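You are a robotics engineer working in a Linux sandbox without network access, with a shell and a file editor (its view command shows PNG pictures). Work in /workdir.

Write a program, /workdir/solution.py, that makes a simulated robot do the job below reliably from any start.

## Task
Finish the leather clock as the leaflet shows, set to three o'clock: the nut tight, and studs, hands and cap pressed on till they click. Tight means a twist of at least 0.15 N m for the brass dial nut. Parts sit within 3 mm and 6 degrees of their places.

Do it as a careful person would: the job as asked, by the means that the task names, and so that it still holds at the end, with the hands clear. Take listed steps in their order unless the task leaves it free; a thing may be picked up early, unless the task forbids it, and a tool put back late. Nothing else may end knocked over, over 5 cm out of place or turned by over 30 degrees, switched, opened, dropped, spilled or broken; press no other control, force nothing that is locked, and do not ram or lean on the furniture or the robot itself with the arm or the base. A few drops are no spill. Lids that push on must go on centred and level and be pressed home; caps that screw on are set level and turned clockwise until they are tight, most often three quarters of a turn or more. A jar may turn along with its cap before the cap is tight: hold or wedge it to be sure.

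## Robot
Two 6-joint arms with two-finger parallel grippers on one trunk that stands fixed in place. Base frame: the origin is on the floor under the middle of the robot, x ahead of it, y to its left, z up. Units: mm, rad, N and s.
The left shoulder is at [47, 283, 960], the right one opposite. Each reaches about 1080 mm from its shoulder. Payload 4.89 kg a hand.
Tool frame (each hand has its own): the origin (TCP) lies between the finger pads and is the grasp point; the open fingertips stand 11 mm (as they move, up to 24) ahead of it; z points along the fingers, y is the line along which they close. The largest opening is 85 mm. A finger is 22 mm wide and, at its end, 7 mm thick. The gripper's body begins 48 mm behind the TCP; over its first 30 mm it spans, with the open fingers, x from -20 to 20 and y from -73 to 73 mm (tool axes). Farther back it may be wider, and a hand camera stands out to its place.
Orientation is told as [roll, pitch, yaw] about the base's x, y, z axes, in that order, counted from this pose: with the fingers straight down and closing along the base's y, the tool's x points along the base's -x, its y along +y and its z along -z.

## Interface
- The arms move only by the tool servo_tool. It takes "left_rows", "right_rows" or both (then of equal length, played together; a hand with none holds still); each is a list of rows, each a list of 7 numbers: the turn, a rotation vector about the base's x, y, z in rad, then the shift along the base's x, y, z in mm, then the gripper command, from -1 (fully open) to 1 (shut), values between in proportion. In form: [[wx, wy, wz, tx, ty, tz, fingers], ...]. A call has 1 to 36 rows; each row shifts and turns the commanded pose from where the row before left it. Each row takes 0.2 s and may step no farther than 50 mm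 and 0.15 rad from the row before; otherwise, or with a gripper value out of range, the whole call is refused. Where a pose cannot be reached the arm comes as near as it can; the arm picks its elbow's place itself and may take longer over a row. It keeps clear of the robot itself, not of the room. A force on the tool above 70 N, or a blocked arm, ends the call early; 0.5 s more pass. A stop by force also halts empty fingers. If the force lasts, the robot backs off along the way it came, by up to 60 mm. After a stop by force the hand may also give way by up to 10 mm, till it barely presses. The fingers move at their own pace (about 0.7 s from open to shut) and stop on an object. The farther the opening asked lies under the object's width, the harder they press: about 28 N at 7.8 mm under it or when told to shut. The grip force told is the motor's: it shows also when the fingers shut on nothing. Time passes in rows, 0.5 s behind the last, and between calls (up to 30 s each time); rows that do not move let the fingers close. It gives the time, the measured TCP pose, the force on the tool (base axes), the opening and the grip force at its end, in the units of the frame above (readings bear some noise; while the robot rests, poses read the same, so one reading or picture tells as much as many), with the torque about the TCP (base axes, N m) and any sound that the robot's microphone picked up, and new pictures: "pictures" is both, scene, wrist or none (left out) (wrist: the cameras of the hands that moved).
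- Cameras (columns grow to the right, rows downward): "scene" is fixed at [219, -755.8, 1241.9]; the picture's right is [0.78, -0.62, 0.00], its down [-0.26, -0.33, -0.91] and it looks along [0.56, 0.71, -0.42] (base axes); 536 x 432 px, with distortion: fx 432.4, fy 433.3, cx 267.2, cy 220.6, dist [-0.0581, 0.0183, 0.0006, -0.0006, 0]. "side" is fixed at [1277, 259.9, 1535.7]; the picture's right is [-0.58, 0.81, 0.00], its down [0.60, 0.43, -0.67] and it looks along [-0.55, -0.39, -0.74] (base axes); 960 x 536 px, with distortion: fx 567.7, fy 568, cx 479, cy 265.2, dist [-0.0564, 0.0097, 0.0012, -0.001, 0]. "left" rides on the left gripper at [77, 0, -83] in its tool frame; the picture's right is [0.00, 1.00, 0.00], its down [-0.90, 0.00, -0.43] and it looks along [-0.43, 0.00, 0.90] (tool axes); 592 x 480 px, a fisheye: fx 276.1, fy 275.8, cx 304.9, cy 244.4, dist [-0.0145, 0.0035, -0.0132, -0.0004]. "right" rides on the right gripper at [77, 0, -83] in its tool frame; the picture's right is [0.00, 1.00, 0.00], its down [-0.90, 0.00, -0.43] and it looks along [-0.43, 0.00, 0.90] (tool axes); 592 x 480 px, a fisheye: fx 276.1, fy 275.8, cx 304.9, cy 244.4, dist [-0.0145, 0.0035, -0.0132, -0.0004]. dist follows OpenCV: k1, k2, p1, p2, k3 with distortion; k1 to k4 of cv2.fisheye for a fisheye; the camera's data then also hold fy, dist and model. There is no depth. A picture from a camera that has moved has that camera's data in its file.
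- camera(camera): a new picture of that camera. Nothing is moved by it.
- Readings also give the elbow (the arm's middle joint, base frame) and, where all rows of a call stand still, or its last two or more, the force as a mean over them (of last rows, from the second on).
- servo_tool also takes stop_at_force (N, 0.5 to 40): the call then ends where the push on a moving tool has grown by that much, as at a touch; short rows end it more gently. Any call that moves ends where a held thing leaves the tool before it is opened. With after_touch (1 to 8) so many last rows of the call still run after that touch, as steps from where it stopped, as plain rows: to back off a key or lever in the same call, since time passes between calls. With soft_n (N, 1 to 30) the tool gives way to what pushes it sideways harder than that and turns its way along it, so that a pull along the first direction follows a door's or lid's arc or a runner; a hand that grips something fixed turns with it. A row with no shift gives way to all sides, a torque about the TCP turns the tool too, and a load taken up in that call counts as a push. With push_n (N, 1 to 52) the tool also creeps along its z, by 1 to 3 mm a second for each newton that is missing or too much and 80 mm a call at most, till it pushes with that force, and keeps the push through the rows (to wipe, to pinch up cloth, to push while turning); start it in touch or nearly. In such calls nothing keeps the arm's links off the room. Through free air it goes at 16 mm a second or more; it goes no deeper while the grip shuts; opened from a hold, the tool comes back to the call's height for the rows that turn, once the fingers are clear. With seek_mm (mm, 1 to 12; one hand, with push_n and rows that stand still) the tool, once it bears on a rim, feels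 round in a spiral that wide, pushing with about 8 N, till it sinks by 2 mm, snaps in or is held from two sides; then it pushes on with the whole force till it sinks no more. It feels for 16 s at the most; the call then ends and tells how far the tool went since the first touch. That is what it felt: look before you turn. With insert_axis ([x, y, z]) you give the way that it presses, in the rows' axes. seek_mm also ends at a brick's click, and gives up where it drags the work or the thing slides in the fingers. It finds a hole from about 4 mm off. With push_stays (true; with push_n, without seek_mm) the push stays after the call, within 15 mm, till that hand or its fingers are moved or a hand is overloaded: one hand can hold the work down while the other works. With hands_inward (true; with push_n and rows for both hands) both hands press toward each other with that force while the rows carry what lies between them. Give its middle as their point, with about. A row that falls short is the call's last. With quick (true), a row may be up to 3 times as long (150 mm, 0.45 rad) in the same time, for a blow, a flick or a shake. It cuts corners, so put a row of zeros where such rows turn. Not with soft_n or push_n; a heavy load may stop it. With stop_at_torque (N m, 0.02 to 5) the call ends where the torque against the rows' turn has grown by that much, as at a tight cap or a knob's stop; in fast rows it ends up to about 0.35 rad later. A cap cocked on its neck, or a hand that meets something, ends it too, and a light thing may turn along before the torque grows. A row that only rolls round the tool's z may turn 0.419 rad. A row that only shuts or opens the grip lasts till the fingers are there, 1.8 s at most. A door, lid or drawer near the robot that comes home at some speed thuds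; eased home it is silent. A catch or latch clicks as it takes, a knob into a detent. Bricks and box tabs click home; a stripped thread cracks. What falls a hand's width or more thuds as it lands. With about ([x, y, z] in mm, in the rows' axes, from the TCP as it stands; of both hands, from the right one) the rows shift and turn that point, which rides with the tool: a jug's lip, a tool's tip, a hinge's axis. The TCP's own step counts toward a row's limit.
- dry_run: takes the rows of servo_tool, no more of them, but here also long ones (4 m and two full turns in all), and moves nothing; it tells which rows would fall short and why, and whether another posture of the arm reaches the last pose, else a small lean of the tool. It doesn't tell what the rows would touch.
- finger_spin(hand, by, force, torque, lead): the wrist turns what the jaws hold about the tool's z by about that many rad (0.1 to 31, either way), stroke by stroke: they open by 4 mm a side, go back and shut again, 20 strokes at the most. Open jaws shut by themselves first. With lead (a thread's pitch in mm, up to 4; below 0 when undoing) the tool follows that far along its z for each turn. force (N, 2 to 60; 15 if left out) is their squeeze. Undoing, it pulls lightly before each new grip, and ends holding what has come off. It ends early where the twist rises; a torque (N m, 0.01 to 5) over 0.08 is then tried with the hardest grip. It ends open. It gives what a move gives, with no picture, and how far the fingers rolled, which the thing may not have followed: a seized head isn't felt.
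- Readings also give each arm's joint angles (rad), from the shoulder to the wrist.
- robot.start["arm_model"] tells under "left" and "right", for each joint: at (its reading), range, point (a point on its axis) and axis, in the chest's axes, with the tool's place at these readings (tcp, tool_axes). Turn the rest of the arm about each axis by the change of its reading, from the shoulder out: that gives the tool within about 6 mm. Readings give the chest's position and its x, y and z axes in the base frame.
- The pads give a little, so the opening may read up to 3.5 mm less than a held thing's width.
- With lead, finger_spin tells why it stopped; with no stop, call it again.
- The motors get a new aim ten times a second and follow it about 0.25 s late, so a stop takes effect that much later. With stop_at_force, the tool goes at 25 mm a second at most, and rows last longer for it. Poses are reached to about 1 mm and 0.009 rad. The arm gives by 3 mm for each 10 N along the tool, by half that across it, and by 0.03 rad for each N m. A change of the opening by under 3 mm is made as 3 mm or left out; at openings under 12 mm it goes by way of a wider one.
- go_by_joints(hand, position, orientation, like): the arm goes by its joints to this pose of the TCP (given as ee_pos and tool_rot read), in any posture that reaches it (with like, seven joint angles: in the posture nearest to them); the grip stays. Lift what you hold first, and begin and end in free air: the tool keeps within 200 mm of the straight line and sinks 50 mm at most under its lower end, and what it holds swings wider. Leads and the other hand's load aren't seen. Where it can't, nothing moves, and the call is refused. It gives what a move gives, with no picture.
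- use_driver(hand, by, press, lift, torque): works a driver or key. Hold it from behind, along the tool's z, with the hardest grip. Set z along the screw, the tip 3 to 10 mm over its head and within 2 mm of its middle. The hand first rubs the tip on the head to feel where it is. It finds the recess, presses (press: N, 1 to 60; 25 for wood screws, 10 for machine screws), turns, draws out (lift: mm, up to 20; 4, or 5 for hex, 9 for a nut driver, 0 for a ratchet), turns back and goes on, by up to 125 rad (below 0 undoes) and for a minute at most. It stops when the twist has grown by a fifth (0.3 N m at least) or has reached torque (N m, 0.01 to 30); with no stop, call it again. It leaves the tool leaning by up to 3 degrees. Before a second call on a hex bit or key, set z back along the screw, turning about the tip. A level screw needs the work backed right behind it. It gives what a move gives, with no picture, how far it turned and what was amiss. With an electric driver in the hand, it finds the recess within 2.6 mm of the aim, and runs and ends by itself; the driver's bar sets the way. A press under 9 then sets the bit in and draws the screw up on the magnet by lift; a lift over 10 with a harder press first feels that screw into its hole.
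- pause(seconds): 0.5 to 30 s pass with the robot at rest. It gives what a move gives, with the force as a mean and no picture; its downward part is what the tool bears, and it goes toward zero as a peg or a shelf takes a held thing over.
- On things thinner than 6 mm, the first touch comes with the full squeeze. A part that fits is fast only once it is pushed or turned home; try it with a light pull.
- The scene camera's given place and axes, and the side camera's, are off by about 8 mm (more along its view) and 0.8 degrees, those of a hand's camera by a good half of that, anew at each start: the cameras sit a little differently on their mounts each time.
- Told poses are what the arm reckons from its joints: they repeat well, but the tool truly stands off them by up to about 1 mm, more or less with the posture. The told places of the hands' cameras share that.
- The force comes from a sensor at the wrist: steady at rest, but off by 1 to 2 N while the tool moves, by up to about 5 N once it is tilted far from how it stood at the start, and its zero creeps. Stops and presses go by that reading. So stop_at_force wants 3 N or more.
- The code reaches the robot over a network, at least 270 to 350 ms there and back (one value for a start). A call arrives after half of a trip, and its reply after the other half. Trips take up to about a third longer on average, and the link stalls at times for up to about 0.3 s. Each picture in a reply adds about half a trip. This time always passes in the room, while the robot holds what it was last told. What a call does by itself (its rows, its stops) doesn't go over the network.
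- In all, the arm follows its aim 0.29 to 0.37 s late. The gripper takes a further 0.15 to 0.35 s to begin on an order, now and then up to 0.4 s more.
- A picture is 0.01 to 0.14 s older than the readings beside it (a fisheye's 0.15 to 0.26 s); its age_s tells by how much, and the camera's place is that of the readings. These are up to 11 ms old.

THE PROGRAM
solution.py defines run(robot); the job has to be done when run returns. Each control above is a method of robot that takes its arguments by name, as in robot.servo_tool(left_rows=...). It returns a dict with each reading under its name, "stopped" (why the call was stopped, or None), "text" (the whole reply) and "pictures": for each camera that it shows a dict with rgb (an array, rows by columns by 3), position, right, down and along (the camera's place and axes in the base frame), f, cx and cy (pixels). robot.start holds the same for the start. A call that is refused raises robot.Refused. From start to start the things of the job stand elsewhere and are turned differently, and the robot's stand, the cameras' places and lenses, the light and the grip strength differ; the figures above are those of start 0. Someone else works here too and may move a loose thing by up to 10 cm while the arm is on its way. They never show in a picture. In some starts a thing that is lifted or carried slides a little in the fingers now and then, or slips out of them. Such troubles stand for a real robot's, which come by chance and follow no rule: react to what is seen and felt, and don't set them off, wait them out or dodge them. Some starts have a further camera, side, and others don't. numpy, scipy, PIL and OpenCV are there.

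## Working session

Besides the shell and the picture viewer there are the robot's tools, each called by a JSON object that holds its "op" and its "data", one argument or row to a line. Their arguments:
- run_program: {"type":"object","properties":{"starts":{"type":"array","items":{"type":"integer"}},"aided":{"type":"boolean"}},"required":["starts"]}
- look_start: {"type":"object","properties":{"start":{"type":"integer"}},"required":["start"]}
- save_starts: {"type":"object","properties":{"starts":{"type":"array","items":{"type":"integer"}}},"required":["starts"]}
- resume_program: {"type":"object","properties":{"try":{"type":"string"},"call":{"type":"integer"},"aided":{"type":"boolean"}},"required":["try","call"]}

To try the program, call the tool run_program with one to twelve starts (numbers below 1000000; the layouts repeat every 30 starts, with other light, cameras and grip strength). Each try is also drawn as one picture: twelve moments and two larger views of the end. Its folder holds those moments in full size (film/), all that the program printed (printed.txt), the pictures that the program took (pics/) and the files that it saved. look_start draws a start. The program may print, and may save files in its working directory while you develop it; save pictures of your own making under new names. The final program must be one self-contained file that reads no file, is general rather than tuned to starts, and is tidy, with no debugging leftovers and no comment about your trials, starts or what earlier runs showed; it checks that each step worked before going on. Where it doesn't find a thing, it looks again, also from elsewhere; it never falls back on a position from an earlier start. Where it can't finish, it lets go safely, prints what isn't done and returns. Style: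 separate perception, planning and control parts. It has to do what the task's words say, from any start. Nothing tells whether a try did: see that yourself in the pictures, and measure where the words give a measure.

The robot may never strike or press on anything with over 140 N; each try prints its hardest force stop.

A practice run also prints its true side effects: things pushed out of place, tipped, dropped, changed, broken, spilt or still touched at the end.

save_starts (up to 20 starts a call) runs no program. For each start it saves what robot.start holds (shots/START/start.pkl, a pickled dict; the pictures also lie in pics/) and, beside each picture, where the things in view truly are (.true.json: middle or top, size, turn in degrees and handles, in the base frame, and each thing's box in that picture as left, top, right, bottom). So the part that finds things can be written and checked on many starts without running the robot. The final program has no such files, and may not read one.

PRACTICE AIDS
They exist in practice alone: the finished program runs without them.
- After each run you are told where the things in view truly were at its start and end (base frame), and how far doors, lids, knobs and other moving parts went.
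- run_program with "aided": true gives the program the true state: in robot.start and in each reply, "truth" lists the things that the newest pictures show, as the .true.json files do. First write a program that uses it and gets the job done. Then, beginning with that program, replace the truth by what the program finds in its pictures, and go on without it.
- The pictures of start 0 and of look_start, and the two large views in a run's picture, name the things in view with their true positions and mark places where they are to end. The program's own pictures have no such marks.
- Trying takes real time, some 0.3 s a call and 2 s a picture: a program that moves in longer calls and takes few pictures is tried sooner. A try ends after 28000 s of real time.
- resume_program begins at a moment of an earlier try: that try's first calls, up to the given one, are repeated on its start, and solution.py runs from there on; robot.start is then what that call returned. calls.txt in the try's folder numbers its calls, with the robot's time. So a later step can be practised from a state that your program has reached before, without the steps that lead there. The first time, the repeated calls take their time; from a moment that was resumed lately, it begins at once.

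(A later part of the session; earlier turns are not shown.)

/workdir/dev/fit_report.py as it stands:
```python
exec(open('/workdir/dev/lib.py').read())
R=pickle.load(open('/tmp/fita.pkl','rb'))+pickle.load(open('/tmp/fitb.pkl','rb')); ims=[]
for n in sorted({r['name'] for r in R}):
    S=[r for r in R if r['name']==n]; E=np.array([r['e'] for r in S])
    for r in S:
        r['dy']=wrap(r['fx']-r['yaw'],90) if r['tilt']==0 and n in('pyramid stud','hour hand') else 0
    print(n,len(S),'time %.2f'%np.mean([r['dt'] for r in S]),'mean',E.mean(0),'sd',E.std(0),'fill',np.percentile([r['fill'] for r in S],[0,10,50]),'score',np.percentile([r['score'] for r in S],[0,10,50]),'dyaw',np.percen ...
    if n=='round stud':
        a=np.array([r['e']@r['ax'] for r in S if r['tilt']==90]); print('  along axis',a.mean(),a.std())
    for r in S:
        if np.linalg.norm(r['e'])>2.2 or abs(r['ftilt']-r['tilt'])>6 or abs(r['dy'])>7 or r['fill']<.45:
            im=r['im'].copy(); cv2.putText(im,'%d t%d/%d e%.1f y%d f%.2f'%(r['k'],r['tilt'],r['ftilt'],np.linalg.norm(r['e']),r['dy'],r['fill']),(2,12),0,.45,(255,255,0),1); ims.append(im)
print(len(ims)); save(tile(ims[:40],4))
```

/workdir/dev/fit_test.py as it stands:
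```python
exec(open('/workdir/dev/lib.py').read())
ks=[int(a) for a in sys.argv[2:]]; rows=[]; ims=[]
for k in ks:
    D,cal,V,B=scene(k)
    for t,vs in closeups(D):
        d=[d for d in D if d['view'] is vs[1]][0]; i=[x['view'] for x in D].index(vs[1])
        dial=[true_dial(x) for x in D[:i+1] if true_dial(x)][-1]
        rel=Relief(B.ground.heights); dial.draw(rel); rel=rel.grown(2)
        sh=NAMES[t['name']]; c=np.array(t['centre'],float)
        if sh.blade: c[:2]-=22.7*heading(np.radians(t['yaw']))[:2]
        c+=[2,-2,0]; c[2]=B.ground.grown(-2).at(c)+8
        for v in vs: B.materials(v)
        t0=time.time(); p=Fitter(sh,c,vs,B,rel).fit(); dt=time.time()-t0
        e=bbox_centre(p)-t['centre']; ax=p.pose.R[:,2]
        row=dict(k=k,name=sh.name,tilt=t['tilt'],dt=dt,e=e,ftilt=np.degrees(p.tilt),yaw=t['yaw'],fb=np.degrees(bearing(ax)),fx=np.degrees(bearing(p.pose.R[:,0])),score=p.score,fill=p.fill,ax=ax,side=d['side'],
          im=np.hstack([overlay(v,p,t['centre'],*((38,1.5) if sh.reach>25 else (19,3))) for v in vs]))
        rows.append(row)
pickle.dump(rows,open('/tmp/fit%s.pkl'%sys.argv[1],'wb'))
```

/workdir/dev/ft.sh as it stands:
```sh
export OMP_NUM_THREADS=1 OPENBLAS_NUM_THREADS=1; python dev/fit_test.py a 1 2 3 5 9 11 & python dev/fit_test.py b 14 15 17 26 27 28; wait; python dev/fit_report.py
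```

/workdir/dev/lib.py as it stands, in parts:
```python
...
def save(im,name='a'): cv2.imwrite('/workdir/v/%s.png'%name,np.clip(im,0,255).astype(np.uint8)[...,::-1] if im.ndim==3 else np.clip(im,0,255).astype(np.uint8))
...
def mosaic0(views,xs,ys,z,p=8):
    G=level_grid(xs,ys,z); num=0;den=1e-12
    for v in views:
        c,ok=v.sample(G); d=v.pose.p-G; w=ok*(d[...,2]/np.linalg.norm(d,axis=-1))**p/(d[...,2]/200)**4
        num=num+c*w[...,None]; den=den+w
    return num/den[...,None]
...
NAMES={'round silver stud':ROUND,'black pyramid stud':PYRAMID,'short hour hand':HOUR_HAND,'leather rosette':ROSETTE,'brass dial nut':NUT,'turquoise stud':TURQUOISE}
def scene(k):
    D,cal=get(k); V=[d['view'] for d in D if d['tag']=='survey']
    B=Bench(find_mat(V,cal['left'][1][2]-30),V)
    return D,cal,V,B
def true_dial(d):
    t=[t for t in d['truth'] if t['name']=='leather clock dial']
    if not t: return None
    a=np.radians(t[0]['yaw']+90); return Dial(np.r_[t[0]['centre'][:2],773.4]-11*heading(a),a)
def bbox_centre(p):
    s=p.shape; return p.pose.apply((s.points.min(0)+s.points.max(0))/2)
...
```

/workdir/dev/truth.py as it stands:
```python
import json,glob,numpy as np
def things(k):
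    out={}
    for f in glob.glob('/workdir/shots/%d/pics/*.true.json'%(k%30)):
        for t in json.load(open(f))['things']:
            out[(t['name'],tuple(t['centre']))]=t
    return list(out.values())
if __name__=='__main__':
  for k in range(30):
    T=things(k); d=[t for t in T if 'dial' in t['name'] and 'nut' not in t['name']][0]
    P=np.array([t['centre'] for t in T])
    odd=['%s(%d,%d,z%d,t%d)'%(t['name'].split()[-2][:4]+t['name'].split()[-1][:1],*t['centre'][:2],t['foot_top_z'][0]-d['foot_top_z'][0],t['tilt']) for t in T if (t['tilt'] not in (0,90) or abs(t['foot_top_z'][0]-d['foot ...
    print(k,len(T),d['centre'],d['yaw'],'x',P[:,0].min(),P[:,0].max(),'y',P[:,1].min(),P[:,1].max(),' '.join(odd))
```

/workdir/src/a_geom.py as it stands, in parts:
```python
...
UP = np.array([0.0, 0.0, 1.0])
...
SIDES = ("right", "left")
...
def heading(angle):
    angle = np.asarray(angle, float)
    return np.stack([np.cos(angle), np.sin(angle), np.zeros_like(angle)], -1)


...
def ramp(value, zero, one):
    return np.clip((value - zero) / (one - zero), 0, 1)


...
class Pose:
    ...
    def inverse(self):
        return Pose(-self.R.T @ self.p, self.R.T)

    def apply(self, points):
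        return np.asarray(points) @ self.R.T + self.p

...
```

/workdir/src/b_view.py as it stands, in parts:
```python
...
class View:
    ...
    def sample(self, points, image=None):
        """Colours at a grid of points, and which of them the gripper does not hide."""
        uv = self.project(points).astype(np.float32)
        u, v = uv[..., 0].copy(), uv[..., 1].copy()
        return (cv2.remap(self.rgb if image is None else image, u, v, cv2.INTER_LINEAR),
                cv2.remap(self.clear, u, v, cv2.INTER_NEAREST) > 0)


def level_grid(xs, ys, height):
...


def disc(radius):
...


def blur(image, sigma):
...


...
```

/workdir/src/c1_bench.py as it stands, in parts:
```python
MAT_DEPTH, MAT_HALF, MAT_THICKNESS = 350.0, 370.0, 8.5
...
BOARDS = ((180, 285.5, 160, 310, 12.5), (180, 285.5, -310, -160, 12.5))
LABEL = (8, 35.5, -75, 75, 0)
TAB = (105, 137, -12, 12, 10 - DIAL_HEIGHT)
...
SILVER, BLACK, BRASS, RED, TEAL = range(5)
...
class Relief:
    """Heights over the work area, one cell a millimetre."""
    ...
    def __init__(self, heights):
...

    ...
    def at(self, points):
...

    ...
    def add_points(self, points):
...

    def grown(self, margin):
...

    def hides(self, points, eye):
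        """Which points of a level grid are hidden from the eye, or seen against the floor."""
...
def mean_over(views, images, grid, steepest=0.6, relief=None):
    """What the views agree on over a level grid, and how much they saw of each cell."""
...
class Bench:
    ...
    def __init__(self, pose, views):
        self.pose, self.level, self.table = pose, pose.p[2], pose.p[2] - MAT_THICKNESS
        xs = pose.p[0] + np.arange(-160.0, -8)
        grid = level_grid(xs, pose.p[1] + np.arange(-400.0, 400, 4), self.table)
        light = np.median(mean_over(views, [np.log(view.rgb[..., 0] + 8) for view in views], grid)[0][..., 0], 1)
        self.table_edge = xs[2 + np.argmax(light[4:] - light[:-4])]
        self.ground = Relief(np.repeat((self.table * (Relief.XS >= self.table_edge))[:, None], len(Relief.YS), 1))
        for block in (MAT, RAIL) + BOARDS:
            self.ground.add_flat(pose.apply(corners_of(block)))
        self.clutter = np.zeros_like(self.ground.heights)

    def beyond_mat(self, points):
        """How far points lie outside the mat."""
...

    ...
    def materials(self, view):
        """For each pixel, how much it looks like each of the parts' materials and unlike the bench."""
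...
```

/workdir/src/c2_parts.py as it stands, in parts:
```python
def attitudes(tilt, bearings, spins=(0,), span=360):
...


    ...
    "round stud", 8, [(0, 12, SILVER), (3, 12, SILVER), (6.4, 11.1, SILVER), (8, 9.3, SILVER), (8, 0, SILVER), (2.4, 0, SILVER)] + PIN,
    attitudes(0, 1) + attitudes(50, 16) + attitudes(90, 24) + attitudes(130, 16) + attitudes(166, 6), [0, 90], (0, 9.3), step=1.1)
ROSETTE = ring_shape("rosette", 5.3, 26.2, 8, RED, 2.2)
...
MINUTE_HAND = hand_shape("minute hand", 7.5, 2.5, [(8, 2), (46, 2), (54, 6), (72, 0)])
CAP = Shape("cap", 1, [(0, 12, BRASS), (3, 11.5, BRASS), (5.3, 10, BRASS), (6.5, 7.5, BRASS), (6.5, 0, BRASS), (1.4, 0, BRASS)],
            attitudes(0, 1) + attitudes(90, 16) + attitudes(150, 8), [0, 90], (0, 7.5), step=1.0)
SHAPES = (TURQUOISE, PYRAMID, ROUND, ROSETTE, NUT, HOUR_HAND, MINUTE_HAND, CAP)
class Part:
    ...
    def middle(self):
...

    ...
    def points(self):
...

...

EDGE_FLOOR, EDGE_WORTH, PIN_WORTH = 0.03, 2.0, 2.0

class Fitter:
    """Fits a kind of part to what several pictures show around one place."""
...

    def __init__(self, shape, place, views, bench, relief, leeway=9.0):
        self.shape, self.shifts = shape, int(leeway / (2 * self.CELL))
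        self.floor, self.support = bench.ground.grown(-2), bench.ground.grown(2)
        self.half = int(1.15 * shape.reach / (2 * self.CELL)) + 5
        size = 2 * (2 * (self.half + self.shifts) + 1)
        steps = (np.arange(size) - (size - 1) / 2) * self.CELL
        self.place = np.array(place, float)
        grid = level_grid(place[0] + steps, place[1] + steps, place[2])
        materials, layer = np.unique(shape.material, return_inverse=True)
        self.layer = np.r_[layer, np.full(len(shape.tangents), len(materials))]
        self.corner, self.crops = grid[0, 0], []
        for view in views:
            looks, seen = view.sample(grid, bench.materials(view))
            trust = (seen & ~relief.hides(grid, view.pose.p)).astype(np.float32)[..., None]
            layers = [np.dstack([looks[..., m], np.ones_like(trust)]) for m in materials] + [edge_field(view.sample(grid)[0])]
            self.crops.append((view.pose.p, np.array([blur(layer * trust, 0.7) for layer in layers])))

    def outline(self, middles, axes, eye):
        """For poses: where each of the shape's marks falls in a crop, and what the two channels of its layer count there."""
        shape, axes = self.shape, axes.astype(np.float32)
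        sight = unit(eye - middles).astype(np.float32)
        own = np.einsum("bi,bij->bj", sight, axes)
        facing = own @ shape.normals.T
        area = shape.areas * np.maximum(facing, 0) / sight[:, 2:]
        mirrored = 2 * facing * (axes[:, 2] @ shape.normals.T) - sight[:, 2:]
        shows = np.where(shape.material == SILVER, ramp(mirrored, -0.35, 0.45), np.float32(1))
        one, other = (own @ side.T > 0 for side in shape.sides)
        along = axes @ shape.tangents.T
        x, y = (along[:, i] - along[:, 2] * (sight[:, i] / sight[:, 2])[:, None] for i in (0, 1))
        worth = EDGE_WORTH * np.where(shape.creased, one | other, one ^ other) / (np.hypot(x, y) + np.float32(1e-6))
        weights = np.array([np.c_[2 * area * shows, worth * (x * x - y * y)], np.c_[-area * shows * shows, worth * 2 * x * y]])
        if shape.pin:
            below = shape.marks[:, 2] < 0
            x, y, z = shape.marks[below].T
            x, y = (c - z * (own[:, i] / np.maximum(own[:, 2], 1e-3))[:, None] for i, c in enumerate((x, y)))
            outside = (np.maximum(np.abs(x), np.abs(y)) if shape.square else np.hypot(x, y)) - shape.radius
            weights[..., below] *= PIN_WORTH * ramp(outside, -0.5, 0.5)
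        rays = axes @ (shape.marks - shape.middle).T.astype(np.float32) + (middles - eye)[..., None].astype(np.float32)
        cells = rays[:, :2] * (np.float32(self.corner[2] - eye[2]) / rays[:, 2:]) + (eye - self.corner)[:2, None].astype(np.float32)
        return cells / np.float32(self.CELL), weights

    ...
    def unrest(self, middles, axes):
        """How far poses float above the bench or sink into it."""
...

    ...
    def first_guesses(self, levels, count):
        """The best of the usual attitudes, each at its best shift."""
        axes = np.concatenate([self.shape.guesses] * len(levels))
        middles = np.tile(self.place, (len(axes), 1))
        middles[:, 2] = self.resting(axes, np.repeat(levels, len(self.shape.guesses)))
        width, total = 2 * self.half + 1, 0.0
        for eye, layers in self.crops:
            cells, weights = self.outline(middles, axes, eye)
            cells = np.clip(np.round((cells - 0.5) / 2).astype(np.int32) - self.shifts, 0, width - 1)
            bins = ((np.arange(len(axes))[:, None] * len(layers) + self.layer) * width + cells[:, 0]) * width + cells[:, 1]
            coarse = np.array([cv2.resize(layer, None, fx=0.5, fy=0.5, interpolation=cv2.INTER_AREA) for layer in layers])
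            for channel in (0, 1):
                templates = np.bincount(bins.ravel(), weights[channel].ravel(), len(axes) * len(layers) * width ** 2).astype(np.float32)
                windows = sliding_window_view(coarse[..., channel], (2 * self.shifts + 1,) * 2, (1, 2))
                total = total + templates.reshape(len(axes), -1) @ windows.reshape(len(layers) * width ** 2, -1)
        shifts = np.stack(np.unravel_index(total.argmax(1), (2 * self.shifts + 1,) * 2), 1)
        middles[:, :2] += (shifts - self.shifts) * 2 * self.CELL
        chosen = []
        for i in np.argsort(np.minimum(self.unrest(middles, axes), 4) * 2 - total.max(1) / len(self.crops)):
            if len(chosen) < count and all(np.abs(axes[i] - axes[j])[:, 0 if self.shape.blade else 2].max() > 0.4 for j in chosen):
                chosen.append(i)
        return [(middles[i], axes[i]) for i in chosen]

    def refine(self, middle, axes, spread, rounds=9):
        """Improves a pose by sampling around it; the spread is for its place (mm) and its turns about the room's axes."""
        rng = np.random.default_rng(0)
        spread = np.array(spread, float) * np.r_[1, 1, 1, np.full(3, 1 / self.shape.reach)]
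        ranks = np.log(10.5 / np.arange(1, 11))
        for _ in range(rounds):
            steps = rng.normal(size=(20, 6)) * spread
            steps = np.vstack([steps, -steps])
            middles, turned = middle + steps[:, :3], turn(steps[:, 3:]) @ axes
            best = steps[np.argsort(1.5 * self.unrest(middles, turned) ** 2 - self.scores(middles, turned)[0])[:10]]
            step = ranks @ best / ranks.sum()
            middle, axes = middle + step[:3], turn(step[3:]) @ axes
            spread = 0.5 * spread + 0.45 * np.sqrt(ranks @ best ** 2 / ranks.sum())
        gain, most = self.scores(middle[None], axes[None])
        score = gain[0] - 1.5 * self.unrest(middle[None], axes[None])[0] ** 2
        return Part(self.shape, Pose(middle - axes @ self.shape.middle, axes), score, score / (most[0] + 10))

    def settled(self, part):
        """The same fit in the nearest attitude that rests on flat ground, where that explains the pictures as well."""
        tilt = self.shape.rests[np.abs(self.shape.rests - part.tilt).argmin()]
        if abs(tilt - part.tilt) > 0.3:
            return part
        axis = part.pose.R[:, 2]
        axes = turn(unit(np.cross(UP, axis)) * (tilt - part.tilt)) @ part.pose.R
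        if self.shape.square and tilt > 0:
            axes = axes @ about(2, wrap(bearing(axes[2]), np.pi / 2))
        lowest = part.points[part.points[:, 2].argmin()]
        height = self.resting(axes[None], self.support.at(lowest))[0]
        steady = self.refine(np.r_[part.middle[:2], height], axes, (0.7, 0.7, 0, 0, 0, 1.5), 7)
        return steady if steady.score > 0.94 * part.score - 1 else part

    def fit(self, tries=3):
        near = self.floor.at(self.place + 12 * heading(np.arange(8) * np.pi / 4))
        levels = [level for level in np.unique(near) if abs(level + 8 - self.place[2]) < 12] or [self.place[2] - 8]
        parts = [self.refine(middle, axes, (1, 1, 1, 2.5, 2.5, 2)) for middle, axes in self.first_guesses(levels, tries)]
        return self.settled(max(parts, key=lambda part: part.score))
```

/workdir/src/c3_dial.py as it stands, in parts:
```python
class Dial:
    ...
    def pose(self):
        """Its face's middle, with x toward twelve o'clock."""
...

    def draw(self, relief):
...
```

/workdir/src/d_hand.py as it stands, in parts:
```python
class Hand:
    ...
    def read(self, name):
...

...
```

View /workdir/v/a.png

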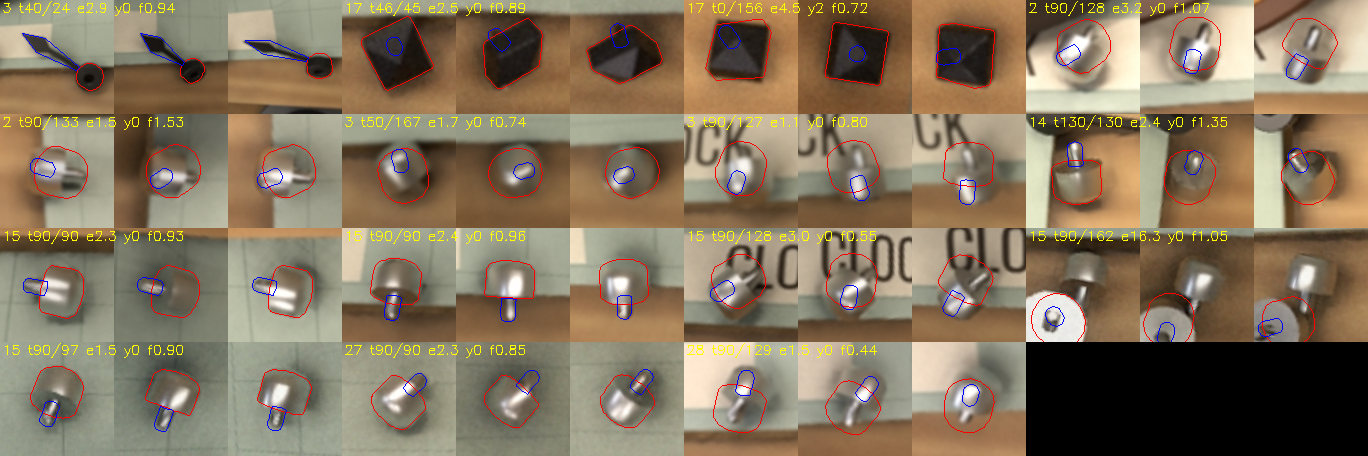

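```bash
cd /workdir; python - <<'E'
s=open('src/c2_parts.py').read()
old=s[s.index("            x, y = (c - z * (own[:, i] / np.maximum"):s.index("        rays = axes @ (shape.marks")]
new='''            x, y = (c - z * (own[:, i] / (own[:, 2] + np.float32(1e-6)))[:, None] for i, c in enumerate((x, y)))
            clear = ramp((np.maximum(np.abs(x), np.abs(y)) if shape.square else np.hypot(x, y)) - shape.radius, -0.5, 0.5)
            in_front = (own[:, 2:] < 0) * np.where(shape.square, PIN_WORTH, np.nonzero(below)[0] >= len(shape.points))
            weights[..., below] *= PIN_WORTH * clear + in_front * (1 - clear)
'''
s=s.replace(old,new)
s=s.replace('''    def __init__(self, shape, place, views, bench, relief, leeway=9.0):
        self.shape, self.shifts = shape, int(leeway / (2 * self.CELL))
        self.floor, self.support = bench.ground.grown(-2), bench.ground.grown(2)
''','''    def __init__(self, shape, place, views, bench, relief, others=(), leeway=9.0):
        self.shape, self.shifts = shape, int(leeway / (2 * self.CELL))
        self.floor, self.support = bench.sunk, bench.swollen
''')
s=s.replace('''            trust = (seen & ~relief.hides(grid, view.pose.p)).astype(np.float32)[..., None]
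''','''            trust = (seen & ~relief.hides(grid, view.pose.p) & ~self.taken(others, view.pose.p, size)).astype(np.float32)[..., None]
''')
s=s.replace('''    def outline(self, middles''','''    def taken(self, others, eye, size):
        """The cells of a crop that other parts fill."""
        mask = np.zeros((size, size), np.uint8)
        for other in others:
            rays = other.points - eye
            cells = np.round((eye + rays * (self.corner[2] - eye[2]) / rays[:, 2:] - self.corner)[:, :2] / self.CELL).astype(int)
            mask[tuple(cells[((cells >= 0) & (cells < size)).all(1)].T)] = 1
        return cv2.dilate(mask, disc(2)) > 0

    def outline(self, middles''')
i=s.index("        chosen = []"); j=s.index("    def refine(")
s=s[:i]+'''        order = np.argsort(np.minimum(self.unrest(middles, axes), 4) * 2 - total.max(1) / len(self.crops))
        chosen = [order[np.abs(axes[order, 2, 2] - np.cos(self.shape.rests[0])).round(2).argmin()]]
        for i in order[:12 * count]:
            if len(chosen) < count and all(np.abs(axes[i] - axes[j])[:, 0 if self.shape.blade else 2].max() > 0.4 for j in chosen):
                chosen.append(i)
        return [(middles[i], axes[i]) for i in chosen]

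'''+s[j:]
s=s.replace("        return steady if steady.score > 0.94 * part.score - 1 else part","        return steady if steady.score > 0.94 * part.score else part")
s=s.replace("        return self.settled(max(parts, key=lambda part: part.score))",
"""        usual = self.shape.rests[0]
        return self.settled(max(parts, key=lambda part: part.score * (1 + USUAL_BONUS * (abs(part.tilt - usual) < 0.25))))""")
s=s.replace("EDGE_FLOOR, EDGE_WORTH, PIN_WORTH = 0.03, 2.0, 2.0","EDGE_FLOOR, EDGE_WORTH, PIN_WORTH, USUAL_BONUS = 0.03, 2.0, 2.0, 0.08")
s=s.replace("attitudes(166, 6), [0, 90]","attitudes(166, 6), [90, 0, 49.8]")
open('src/c2_parts.py','w').write(s)
s=open('src/c1_bench.py').read()
s=s.replace("        self.clutter = np","        self.sunk, self.swollen = self.ground.grown(-2), self.ground.grown(2)\n        self.clutter = np")
open('src/c1_bench.py','w').write(s)
s=open('dev/fit_report.py').read()
s=s.replace("    if n=='round stud':","""    if n in('round stud','pyramid stud'):
        for k in (1,3,5,9,11,15,26,27):
            for sd in SIDES:
                E=np.array([r['e'] for r in S if r['k']==k and r['side']==sd and r['tilt'] in(0,90) and np.linalg.norm(r['e'])<3]).reshape(-1,3)
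                if len(E)>2 and len(sys.argv)>1: print('   ',k,sd,len(E),E.mean(0),E.std(0))
    if n=='round stud':""")
open('dev/fit_report.py','w').write(s)
E
sh dev/ft.sh >/dev/null; python dev/fit_report.py v
```

```text
hour hand 12 time 0.59 mean [ 0.03 -0.21 -0.52] sd [0.98 1.08 0.47] fill [0.76 0.88 1.01] score [410.98 456.96 531.37] dyaw [-0.42  0.05  0.37]
nut 12 time 0.27 mean [-0.03  0.06  0.09] sd [0.48 0.43 0.65] fill [0.48 0.63 0.94] score [323.59 416.7  625.36] dyaw [0. 0. 0.]
pyramid stud 36 time 0.25 mean [ 0.02 -0.07 -0.01] sd [0.97 0.81 0.78] fill [0.58 0.77 0.97] score [223.47 290.04 401.61] dyaw [-0.85  0.    0.7 ]
rosette 12 time 0.33 mean [-0.03  0.04 -0.6 ] sd [0.47 0.54 0.26] fill [0.79 0.84 0.87] score [1840.76 1957.71 2050.79] dyaw [0. 0. 0.]
round stud 96 time 0.32 mean [-0.32  0.4  -0.38] sd [1.92 1.48 0.42] fill [0.22 0.69 0.88] score [ 32.47  96.3  127.95] dyaw [0. 0. 0.]
    1 right 5 [ 0.41  1.23 -0.19] [0.26 0.18 0.02]
    1 left 3 [-0.31  0.22  0.1 ] [0.21 0.34 0.37]
    3 right 4 [-0.85 -1.11 -0.55] [0.64 0.18 0.19]
    3 left 3 [ 0.23  0.13 -0.68] [0.57 0.15 0.02]
    5 right 4 [-1.28 -0.06 -0.32] [0.08 0.39 0.17]
    5 left 4 [ 0.97 -0.84 -0.3 ] [0.41 0.31 0.21]
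    9 right 4 [-0.53 -0.6  -0.32] [0.22 0.15 0.01]
    9 left 3 [ 0.7   0.19 -0.17] [0.44 0.18 0.25]
    11 right 4 [ 0.57  0.88 -0.56] [0.31 0.36 0.02]
    11 left 4 [-0.6   0.72 -0.26] [0.63 0.14 0.29]
    15 right 3 [-1.75  1.37 -0.27] [0.18 0.18 0.03]
    15 left 3 [-0.02  0.32  0.11] [0.42 0.36 0.52]
    26 right 3 [-1.11  0.89 -0.12] [0.28 0.43 0.77]
    26 left 5 [-0.83 -0.03 -0.89] [0.27 0.24 0.02]
    27 right 4 [ 1.04 -0.99 -0.78] [0.24 0.48 0.01]
    27 left 3 [-0.03  0.6  -0.4 ] [0.56 0.21 0.55]
  along axis -0.07586626798591076 1.6584387974091317
turquoise stud 12 time 0.34 mean [-0.18  0.09 -0.55] sd [0.54 0.59 0.57] fill [0.58 0.6  0.68] score [206.85 228.08 259.34] dyaw [0. 0. 0.]
18
```

View /workdir/v/a.png

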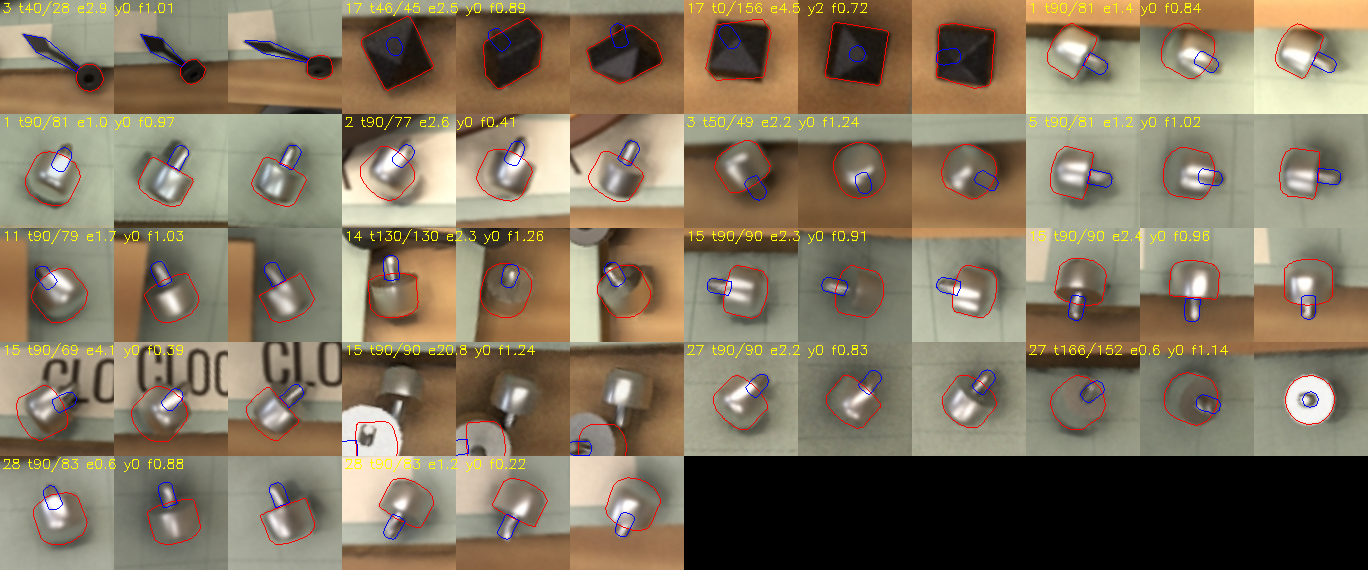

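```bash
cd /workdir; python - <<'E'
s=open('src/c2_parts.py').read()
s=s.replace("        return steady if steady.score > 0.94 * part.score else part",
"""        flat = np.ptp(self.support.at(part.points)) < 1
        return steady if steady.score > (0.8 if flat else 0.93) * part.score else part""")
s=s.replace("near = self.floor.at(self.place + 12 * heading(np.arange(8) * np.pi / 4))","near = self.floor.at(self.place + level_grid(range(-9, 10, 3), range(-9, 10, 3), 0))")
s=s.replace("< 12] or","< 14] or")
s+='''

def best_views(views, place, relief, count):
    """The views that show a place most steeply and closely."""
    patch = place + level_grid((-8, 0, 8), (-8, 0, 8), 0)
    worth = [np.mean(view.sample(patch)[1] & ~relief.hides(patch, view.pose.p)) / np.linalg.norm(view.pose.p - place) ** 2
             for view in views]
    return [views[i] for i in np.argsort(worth)[::-1][:count] if worth[i] > 0]


def look_alikes(shape, looks, cell):
    """Cells where something of this kind may lie, the likeliest first."""
    own = looks[..., np.unique(shape.material[shape.points[:, 2] >= 0])].max(-1)
    own = blur(own - 0.6 * looks[..., SILVER] * (BLACK in shape.material), 0.55 * shape.radius / cell)
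    peaks = np.argwhere((own >= cv2.dilate(own, disc(8 / cell))) & (own > 0.15))
    return peaks[np.argsort(-own[tuple(peaks.T)])]


def find_parts(wanted, views, bench, relief, known=(), margin=70.0):
    """Searches the mat and the table around it for so many parts of each kind."""
    cell = 1.5
    grid = bench.pose.apply(level_grid(np.arange(-margin, MAT_DEPTH + margin, cell),
                                       np.arange(-MAT_HALF - margin, MAT_HALF + margin, cell), 0))
    grid[..., 2] = np.maximum(bench.sunk.at(grid), bench.table) + 7
    looks, weight = mean_over(views, [bench.materials(view) for view in views], grid, relief=relief)
    looks *= ramp(weight, 0, 0.2)[..., None]

    def fitted(shape, place, others):
        chosen = best_views(views, place, relief, 4)
        return Fitter(shape, place, chosen, bench, relief, others, 7.5).fit(2) if chosen else Part(shape, BASE_POSE, 0, 0)

    places = [(shape, grid[tuple(peak)]) for shape, count in wanted.items() if count
              for peak in look_alikes(shape, looks, cell)[:2 * shape.count + 8]]
    fits = [(fitted(shape, place, known), place) for shape, place in places]
    found = []
    while True:
        fits = [(part, place) for part, place in fits if part.fill > 0.15
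                and sum(other.shape is part.shape for other in found) < wanted[part.shape]]
        if not fits:
            return found
        found.append(fits.pop(int(np.argmax([part.score * min(part.fill, 0.8) for part, _ in fits])))[0])
        fits = [(fitted(part.shape, place, list(known) + found) if gap(part, found[-1]) < 1 else part, place)
                for part, place in fits if np.linalg.norm((part.middle - found[-1].middle)[:2]) > 0.6 * found[-1].shape.radius + 5]


def gap(part, other):
    return np.linalg.norm(part.points[::4, None] - other.points[None, ::4], axis=2).min()


def map_clutter(views, bench, parts):
    """Heights of what stands on the table around the mat and is none of the parts; big sheets lean back."""
    grid = level_grid(Relief.XS[::2], Relief.YS[::2], bench.table)
    strange = [np.minimum(bench.materials(view).sum(-1), 1) for view in views]
    low, high = (mean_over(views, strange, grid + rise * UP, 0.45)[0][..., 0] > 0.62 for rise in (3, 35))
    outside = (bench.beyond_mat(grid) > 6) & (grid[..., 0] > bench.table_edge + 15)
    own = Relief(np.zeros_like(bench.ground.heights))
    for part in parts:
        own.add_points(part.points)
    things = cv2.morphologyEx(((low | high) & outside & (own.grown(4).at(grid) == 0)).astype(np.uint8), cv2.MORPH_OPEN, disc(2))
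    things = cv2.morphologyEx(things, cv2.MORPH_CLOSE, disc(2))
    _, labels, stats, _ = cv2.connectedComponentsWithStats(things)
    behind_rail = bench.pose.inverse().apply(grid)[..., 0] > MAT_DEPTH + 15
    sheets = things * (stats[labels, 4] > 1500) * behind_rail * low
    depth = 2 * np.cumsum(np.maximum.accumulate(cv2.dilate(sheets.astype(np.uint8), disc(2)), 0), 0)
    heights = np.maximum(things * (bench.table + 41), (depth > 0) * (bench.table + np.minimum(1.75 * depth + 5, 245)))
    return cv2.resize(heights.astype(np.float32), None, fx=2, fy=2, interpolation=cv2.INTER_NEAREST)
'''
s=s.replace("Part(shape, BASE_POSE, 0, 0)","Part(shape, Pose(place, np.eye(3)), 0, 0)")
open('src/c2_parts.py','w').write(s)
s=open('src/c1_bench.py').read()
s=s.replace("        self.sunk, self.swollen = self.ground.grown(-2), self.ground.grown(2)\n","""        self.sunk, self.swollen = self.ground.grown(-2), self.ground.grown(2)
        for hole in pose.apply(BOARD_HOLES):
            self.sunk.heights[self.sunk.cells(hole + level_grid(range(-5, 6), range(-5, 6), 0))] = hole[2]
""")
s=s.replace("LABEL = (8","BOARD_HOLES = level_grid((205, 260), (-285, -235, -185, 185, 235, 285), 4).reshape(-1, 3)\nLABEL = (8")
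open('src/c1_bench.py','w').write(s)
E
cat > dev/find_test.py <<'E'
exec(open('/workdir/dev/lib.py').read())
for k in [int(a) for a in sys.argv[1:]]:
    D,cal,V,B=scene(k); t0=time.time()
    S=[d for d in D if d['tag']=='survey']; dial=[true_dial(x) for x in S if true_dial(x)][-1]
    B.clutter=map_clutter(V,B,[])
    rel=Relief(np.maximum(B.ground.heights,B.clutter*(B.clutter>B.table+45))); dial.draw(rel); rel=rel.grown(2)
    F=find_parts({s:s.count for s in SHAPES},V,B,rel); dt=time.time()-t0
    B.clutter=map_clutter(V,B,F)
    T=[t for t in things(k) if t['name'] in NAMES]; out=[]
    for t in T:
        c=[p for p in F if p.shape is NAMES[t['name']]]; p=min(c,key=lambda p:np.linalg.norm(bbox_centre(p)-t['centre'])) if c else None
        if p is None or np.linalg.norm(bbox_centre(p)-t['centre'])>5: out.append(('MISS',t['name'],t['centre']))
        elif abs(np.degrees(p.tilt)-t['tilt'])>15: out.append((t['name'][:7],t['tilt'],int(np.degrees(p.tilt))))
    print(k,len(F),'%.0fs'%dt,'minfill %.2f'%min(p.fill for p in F),out,[(p.shape.name[:3],p.middle.round().tolist(),int(np.degrees(p.tilt)),round(float(p.fill),2)) for p in F if p.shape in(CAP,MINUTE_HAND)],flush=True)
    xs,ys=np.arange(1100.,560,-1.6),np.arange(560.,-620,-1.6); im=mosaic0(V,xs,ys,750).astype(np.float32); G=level_grid(xs,ys,0)
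    h=Relief(B.clutter).at(G); im[...,0]+=(h>0)*50; im[...,2]+=np.clip(h-B.table-42,0,200)
    for p in F:
        q=np.c_[(560-p.points[:,1]),(1100-p.points[:,0])]/1.6; cv2.polylines(im,[cv2.convexHull(q.astype(np.int32))],True,(255,0,0),1); cv2.putText(im,'%s%.1f'%(p.shape.name[:2],p.fill),tuple((q.mean(0)+[8,0]).astype(int).tolist()),0,.35,(0,0,160),1)
    save(im,'f%d'%k); pickle.dump(([(p.shape.name,p.pose.p,p.pose.R) for p in F],B.clutter),open('/tmp/found%d.pkl'%k,'wb'))
E
cat > dev/fd.sh <<'E'
export OMP_NUM_THREADS=1 OPENBLAS_NUM_THREADS=1; python dev/find_test.py 1 2 3 5 7 9 11 13 & python dev/find_test.py 14 15 17 22 26 27 28; wait
E
time sh dev/fd.sh
```

```text
14 17 32s minfill 0.90 [('MISS', 'turquoise stud', [788.0, 220.0, 755.0]), ('MISS', 'round silver stud', [903.0, 215.0, 752.0]), ('MISS', 'round silver stud', [717.0, -481.0, 752.0]), ('MISS', 'round silver stud', [967.0, 130.0, 752.0]), ('MISS', 'round silver stud', [786.0, -513.0, 743.0]), ('MISS', 'round silver stud', [783.0, -431.0, 752.0]), ('MISS', 'round silver stud', [803.0, -272.0, 752.0]), ('MISS', 'round silver stud', [730.0, 120.0, 752.0]), ('MISS', 'round silver stud', [849.0, -514.0, 745.0])] [('min', [652.0, -386.0, 747.0], 0, 1.07), ('cap', [634.0, -333.0, 749.0], 0, 0.9)]
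1 17 33s minfill 0.56 [('MISS', 'turquoise stud', [859.0, 20.0, 753.0]), ('MISS', 'round silver stud', [975.0, -221.0, 752.0]), ('MISS', 'round silver stud', [694.0, -274.0, 752.0]), ('MISS', 'round silver stud', [813.0, 80.0, 752.0]), ('MISS', 'round silver stud', [775.0, 196.0, 752.0]), ('MISS', 'brass dial nut', [732.0, 62.0, 748.0])] [('min', [701.0, -394.0, 748.0], 0, 0.91), ('cap', [613.0, -232.0, 741.0], 0, 0.89)]
15 17 29s minfill 0.58 [('MISS', 'round silver stud', [650.0, -14.0, 752.0])] [('min', [685.0, -309.0, 748.0], 0, 1.04), ('cap', [930.0, -244.0, 750.0], 0, 0.76)]
2 17 29s minfill 0.82 [('MISS', 'turquoise stud', [798.0, 131.0, 755.0]), ('MISS', 'round silver stud', [819.0, -216.0, 752.0]), ('MISS', 'round silver stud', [937.0, 137.0, 752.0]), ('MISS', 'round silver stud', [758.0, -329.0, 752.0]), ('MISS', 'round silver stud', [658.0, -110.0, 752.0]), ('MISS', 'round silver stud', [838.0, 77.0, 752.0]), ('MISS', 'round silver stud', [727.0, 328.0, 745.0]), ('MISS', 'round silver stud', [692.0, -381.0, 752.0])] [('min', [886.0, -393.0, 748.0], 0, 0.82), ('cap', [617.0, -260.0, 741.0], 0, 0.85)]
17 17 29s minfill 0.74 [('MISS', 'turquoise stud', [671.0, 60.0, 755.0]), ('MISS', 'round silver stud', [920.0, 280.0, 752.0])] [('min', [666.0, -364.0, 747.0], 0, 0.98), ('cap', [871.0, 385.0, 741.0], 0, 0.74)]
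3 17 30s minfill 0.59 [('round s', 90, 71), ('MISS', 'short hour hand', [633.0, -145.0, 752.0])] [('min', [673.0, -338.0, 748.0], 1, 0.97), ('cap', [871.0, 385.0, 741.0], 90, 0.75)]
22 17 28s minfill 0.69 [('MISS', 'turquoise stud', [972.0, -156.0, 755.0]), ('MISS', 'round silver stud', [859.0, -504.0, 752.0]), ('MISS', 'round silver stud', [654.0, -95.0, 752.0]), ('MISS', 'round silver stud', [967.0, -373.0, 752.0])] [('min', [675.0, -387.0, 748.0], 0, 1.02), ('cap', [648.0, -260.0, 750.0], 0, 0.69)]
5 17 32s minfill 0.79 [('MISS', 'turquoise stud', [779.0, 270.0, 755.0])] [('min', [763.0, -228.0, 748.0], 0, 0.92), ('cap', [730.0, -424.0, 741.0], 0, 0.88)]
7 17 22s minfill 0.81 [('MISS', 'turquoise stud', [846.0, 384.0, 753.0]), ('MISS', 'round silver stud', [924.0, -138.0, 752.0]), ('MISS', 'round silver stud', [669.0, -275.0, 752.0]), ('MISS', 'round silver stud', [963.0, 33.0, 752.0])] [('min', [832.0, -303.0, 749.0], 8, 0.99), ('cap', [686.0, -81.0, 750.0], 0, 0.94)]
26 17 27s minfill 0.57 [('MISS', 'turquoise stud', [765.0, 322.0, 755.0]), ('MISS', 'round silver stud', [717.0, -140.0, 752.0]), ('MISS', 'round silver stud', [978.0, -63.0, 743.0]), ('black p', 151, 90), ('MISS', 'round silver stud', [948.0, 30.0, 752.0])] [('min', [699.0, -242.0, 747.0], 0, 1.04), ('cap', [866.0, 425.0, 741.0], 0, 0.79)]
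27 17 27s minfill 0.72 [('MISS', 'turquoise stud', [990.0, 76.0, 746.0]), ('MISS', 'round silver stud', [924.0, -187.0, 752.0]), ('MISS', 'round silver stud', [719.0, -371.0, 752.0]), ('MISS', 'round silver stud', [682.0, 318.0, 752.0])] [('min', [831.0, -417.0, 748.0], 6, 0.91), ('cap', [870.0, 372.0, 741.0], 0, 0.74)]
9 17 28s minfill 0.72 [('MISS', 'round silver stud', [834.0, -348.0, 752.0]), ('MISS', 'round silver stud', [788.0, -304.0, 752.0]), ('MISS', 'round silver stud', [764.0, -180.0, 752.0])] [('min', [670.0, -240.0, 748.0], 0, 0.97), ('cap', [730.0, -354.0, 750.0], 0, 0.72)]
28 17 28s minfill 0.62 [('MISS', 'round silver stud', [634.0, -122.0, 752.0]), ('MISS', 'round silver stud', [979.0, 147.0, 743.0])] [('min', [645.0, -178.0, 747.0], 1, 0.93), ('cap', [723.0, -413.0, 749.0], 0, 0.76)]
11 17 30s minfill 0.81 [('MISS', 'turquoise stud', [812.0, 290.0, 755.0]), ('MISS', 'round silver stud', [920.0, 108.0, 752.0]), ('MISS', 'round silver stud', [778.0, -325.0, 752.0]), ('MISS', 'round silver stud', [777.0, -175.0, 752.0])] [('min', [646.0, -251.0, 747.0], 0, 1.13), ('cap', [713.0, -331.0, 749.0], 0, 0.89)]
13 17 27s minfill 0.57 [('MISS', 'turquoise stud', [747.0, 290.0, 755.0])] [('min', [937.0, -244.0, 748.0], 0, 0.8), ('cap', [662.0, -385.0, 750.0], 0, 0.7)]
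real	4m16.049s
user	7m45.872s
sys	0m6.759s
```

```bash
cd /workdir; cat > dev/show.py <<'E'
import sys,cv2,numpy as np
ims=[cv2.imread('/workdir/v/f%s.png'%k) for k in sys.argv[1:]]
while len(ims)%2: ims.append(ims[0]*0)
cv2.imwrite('/workdir/v/a.png',np.vstack([np.hstack(ims[i:i+2]) for i in range(0,len(ims),2)]))
E
python dev/show.py 14 1 17 27 26 2
```

```text
(no output)
```

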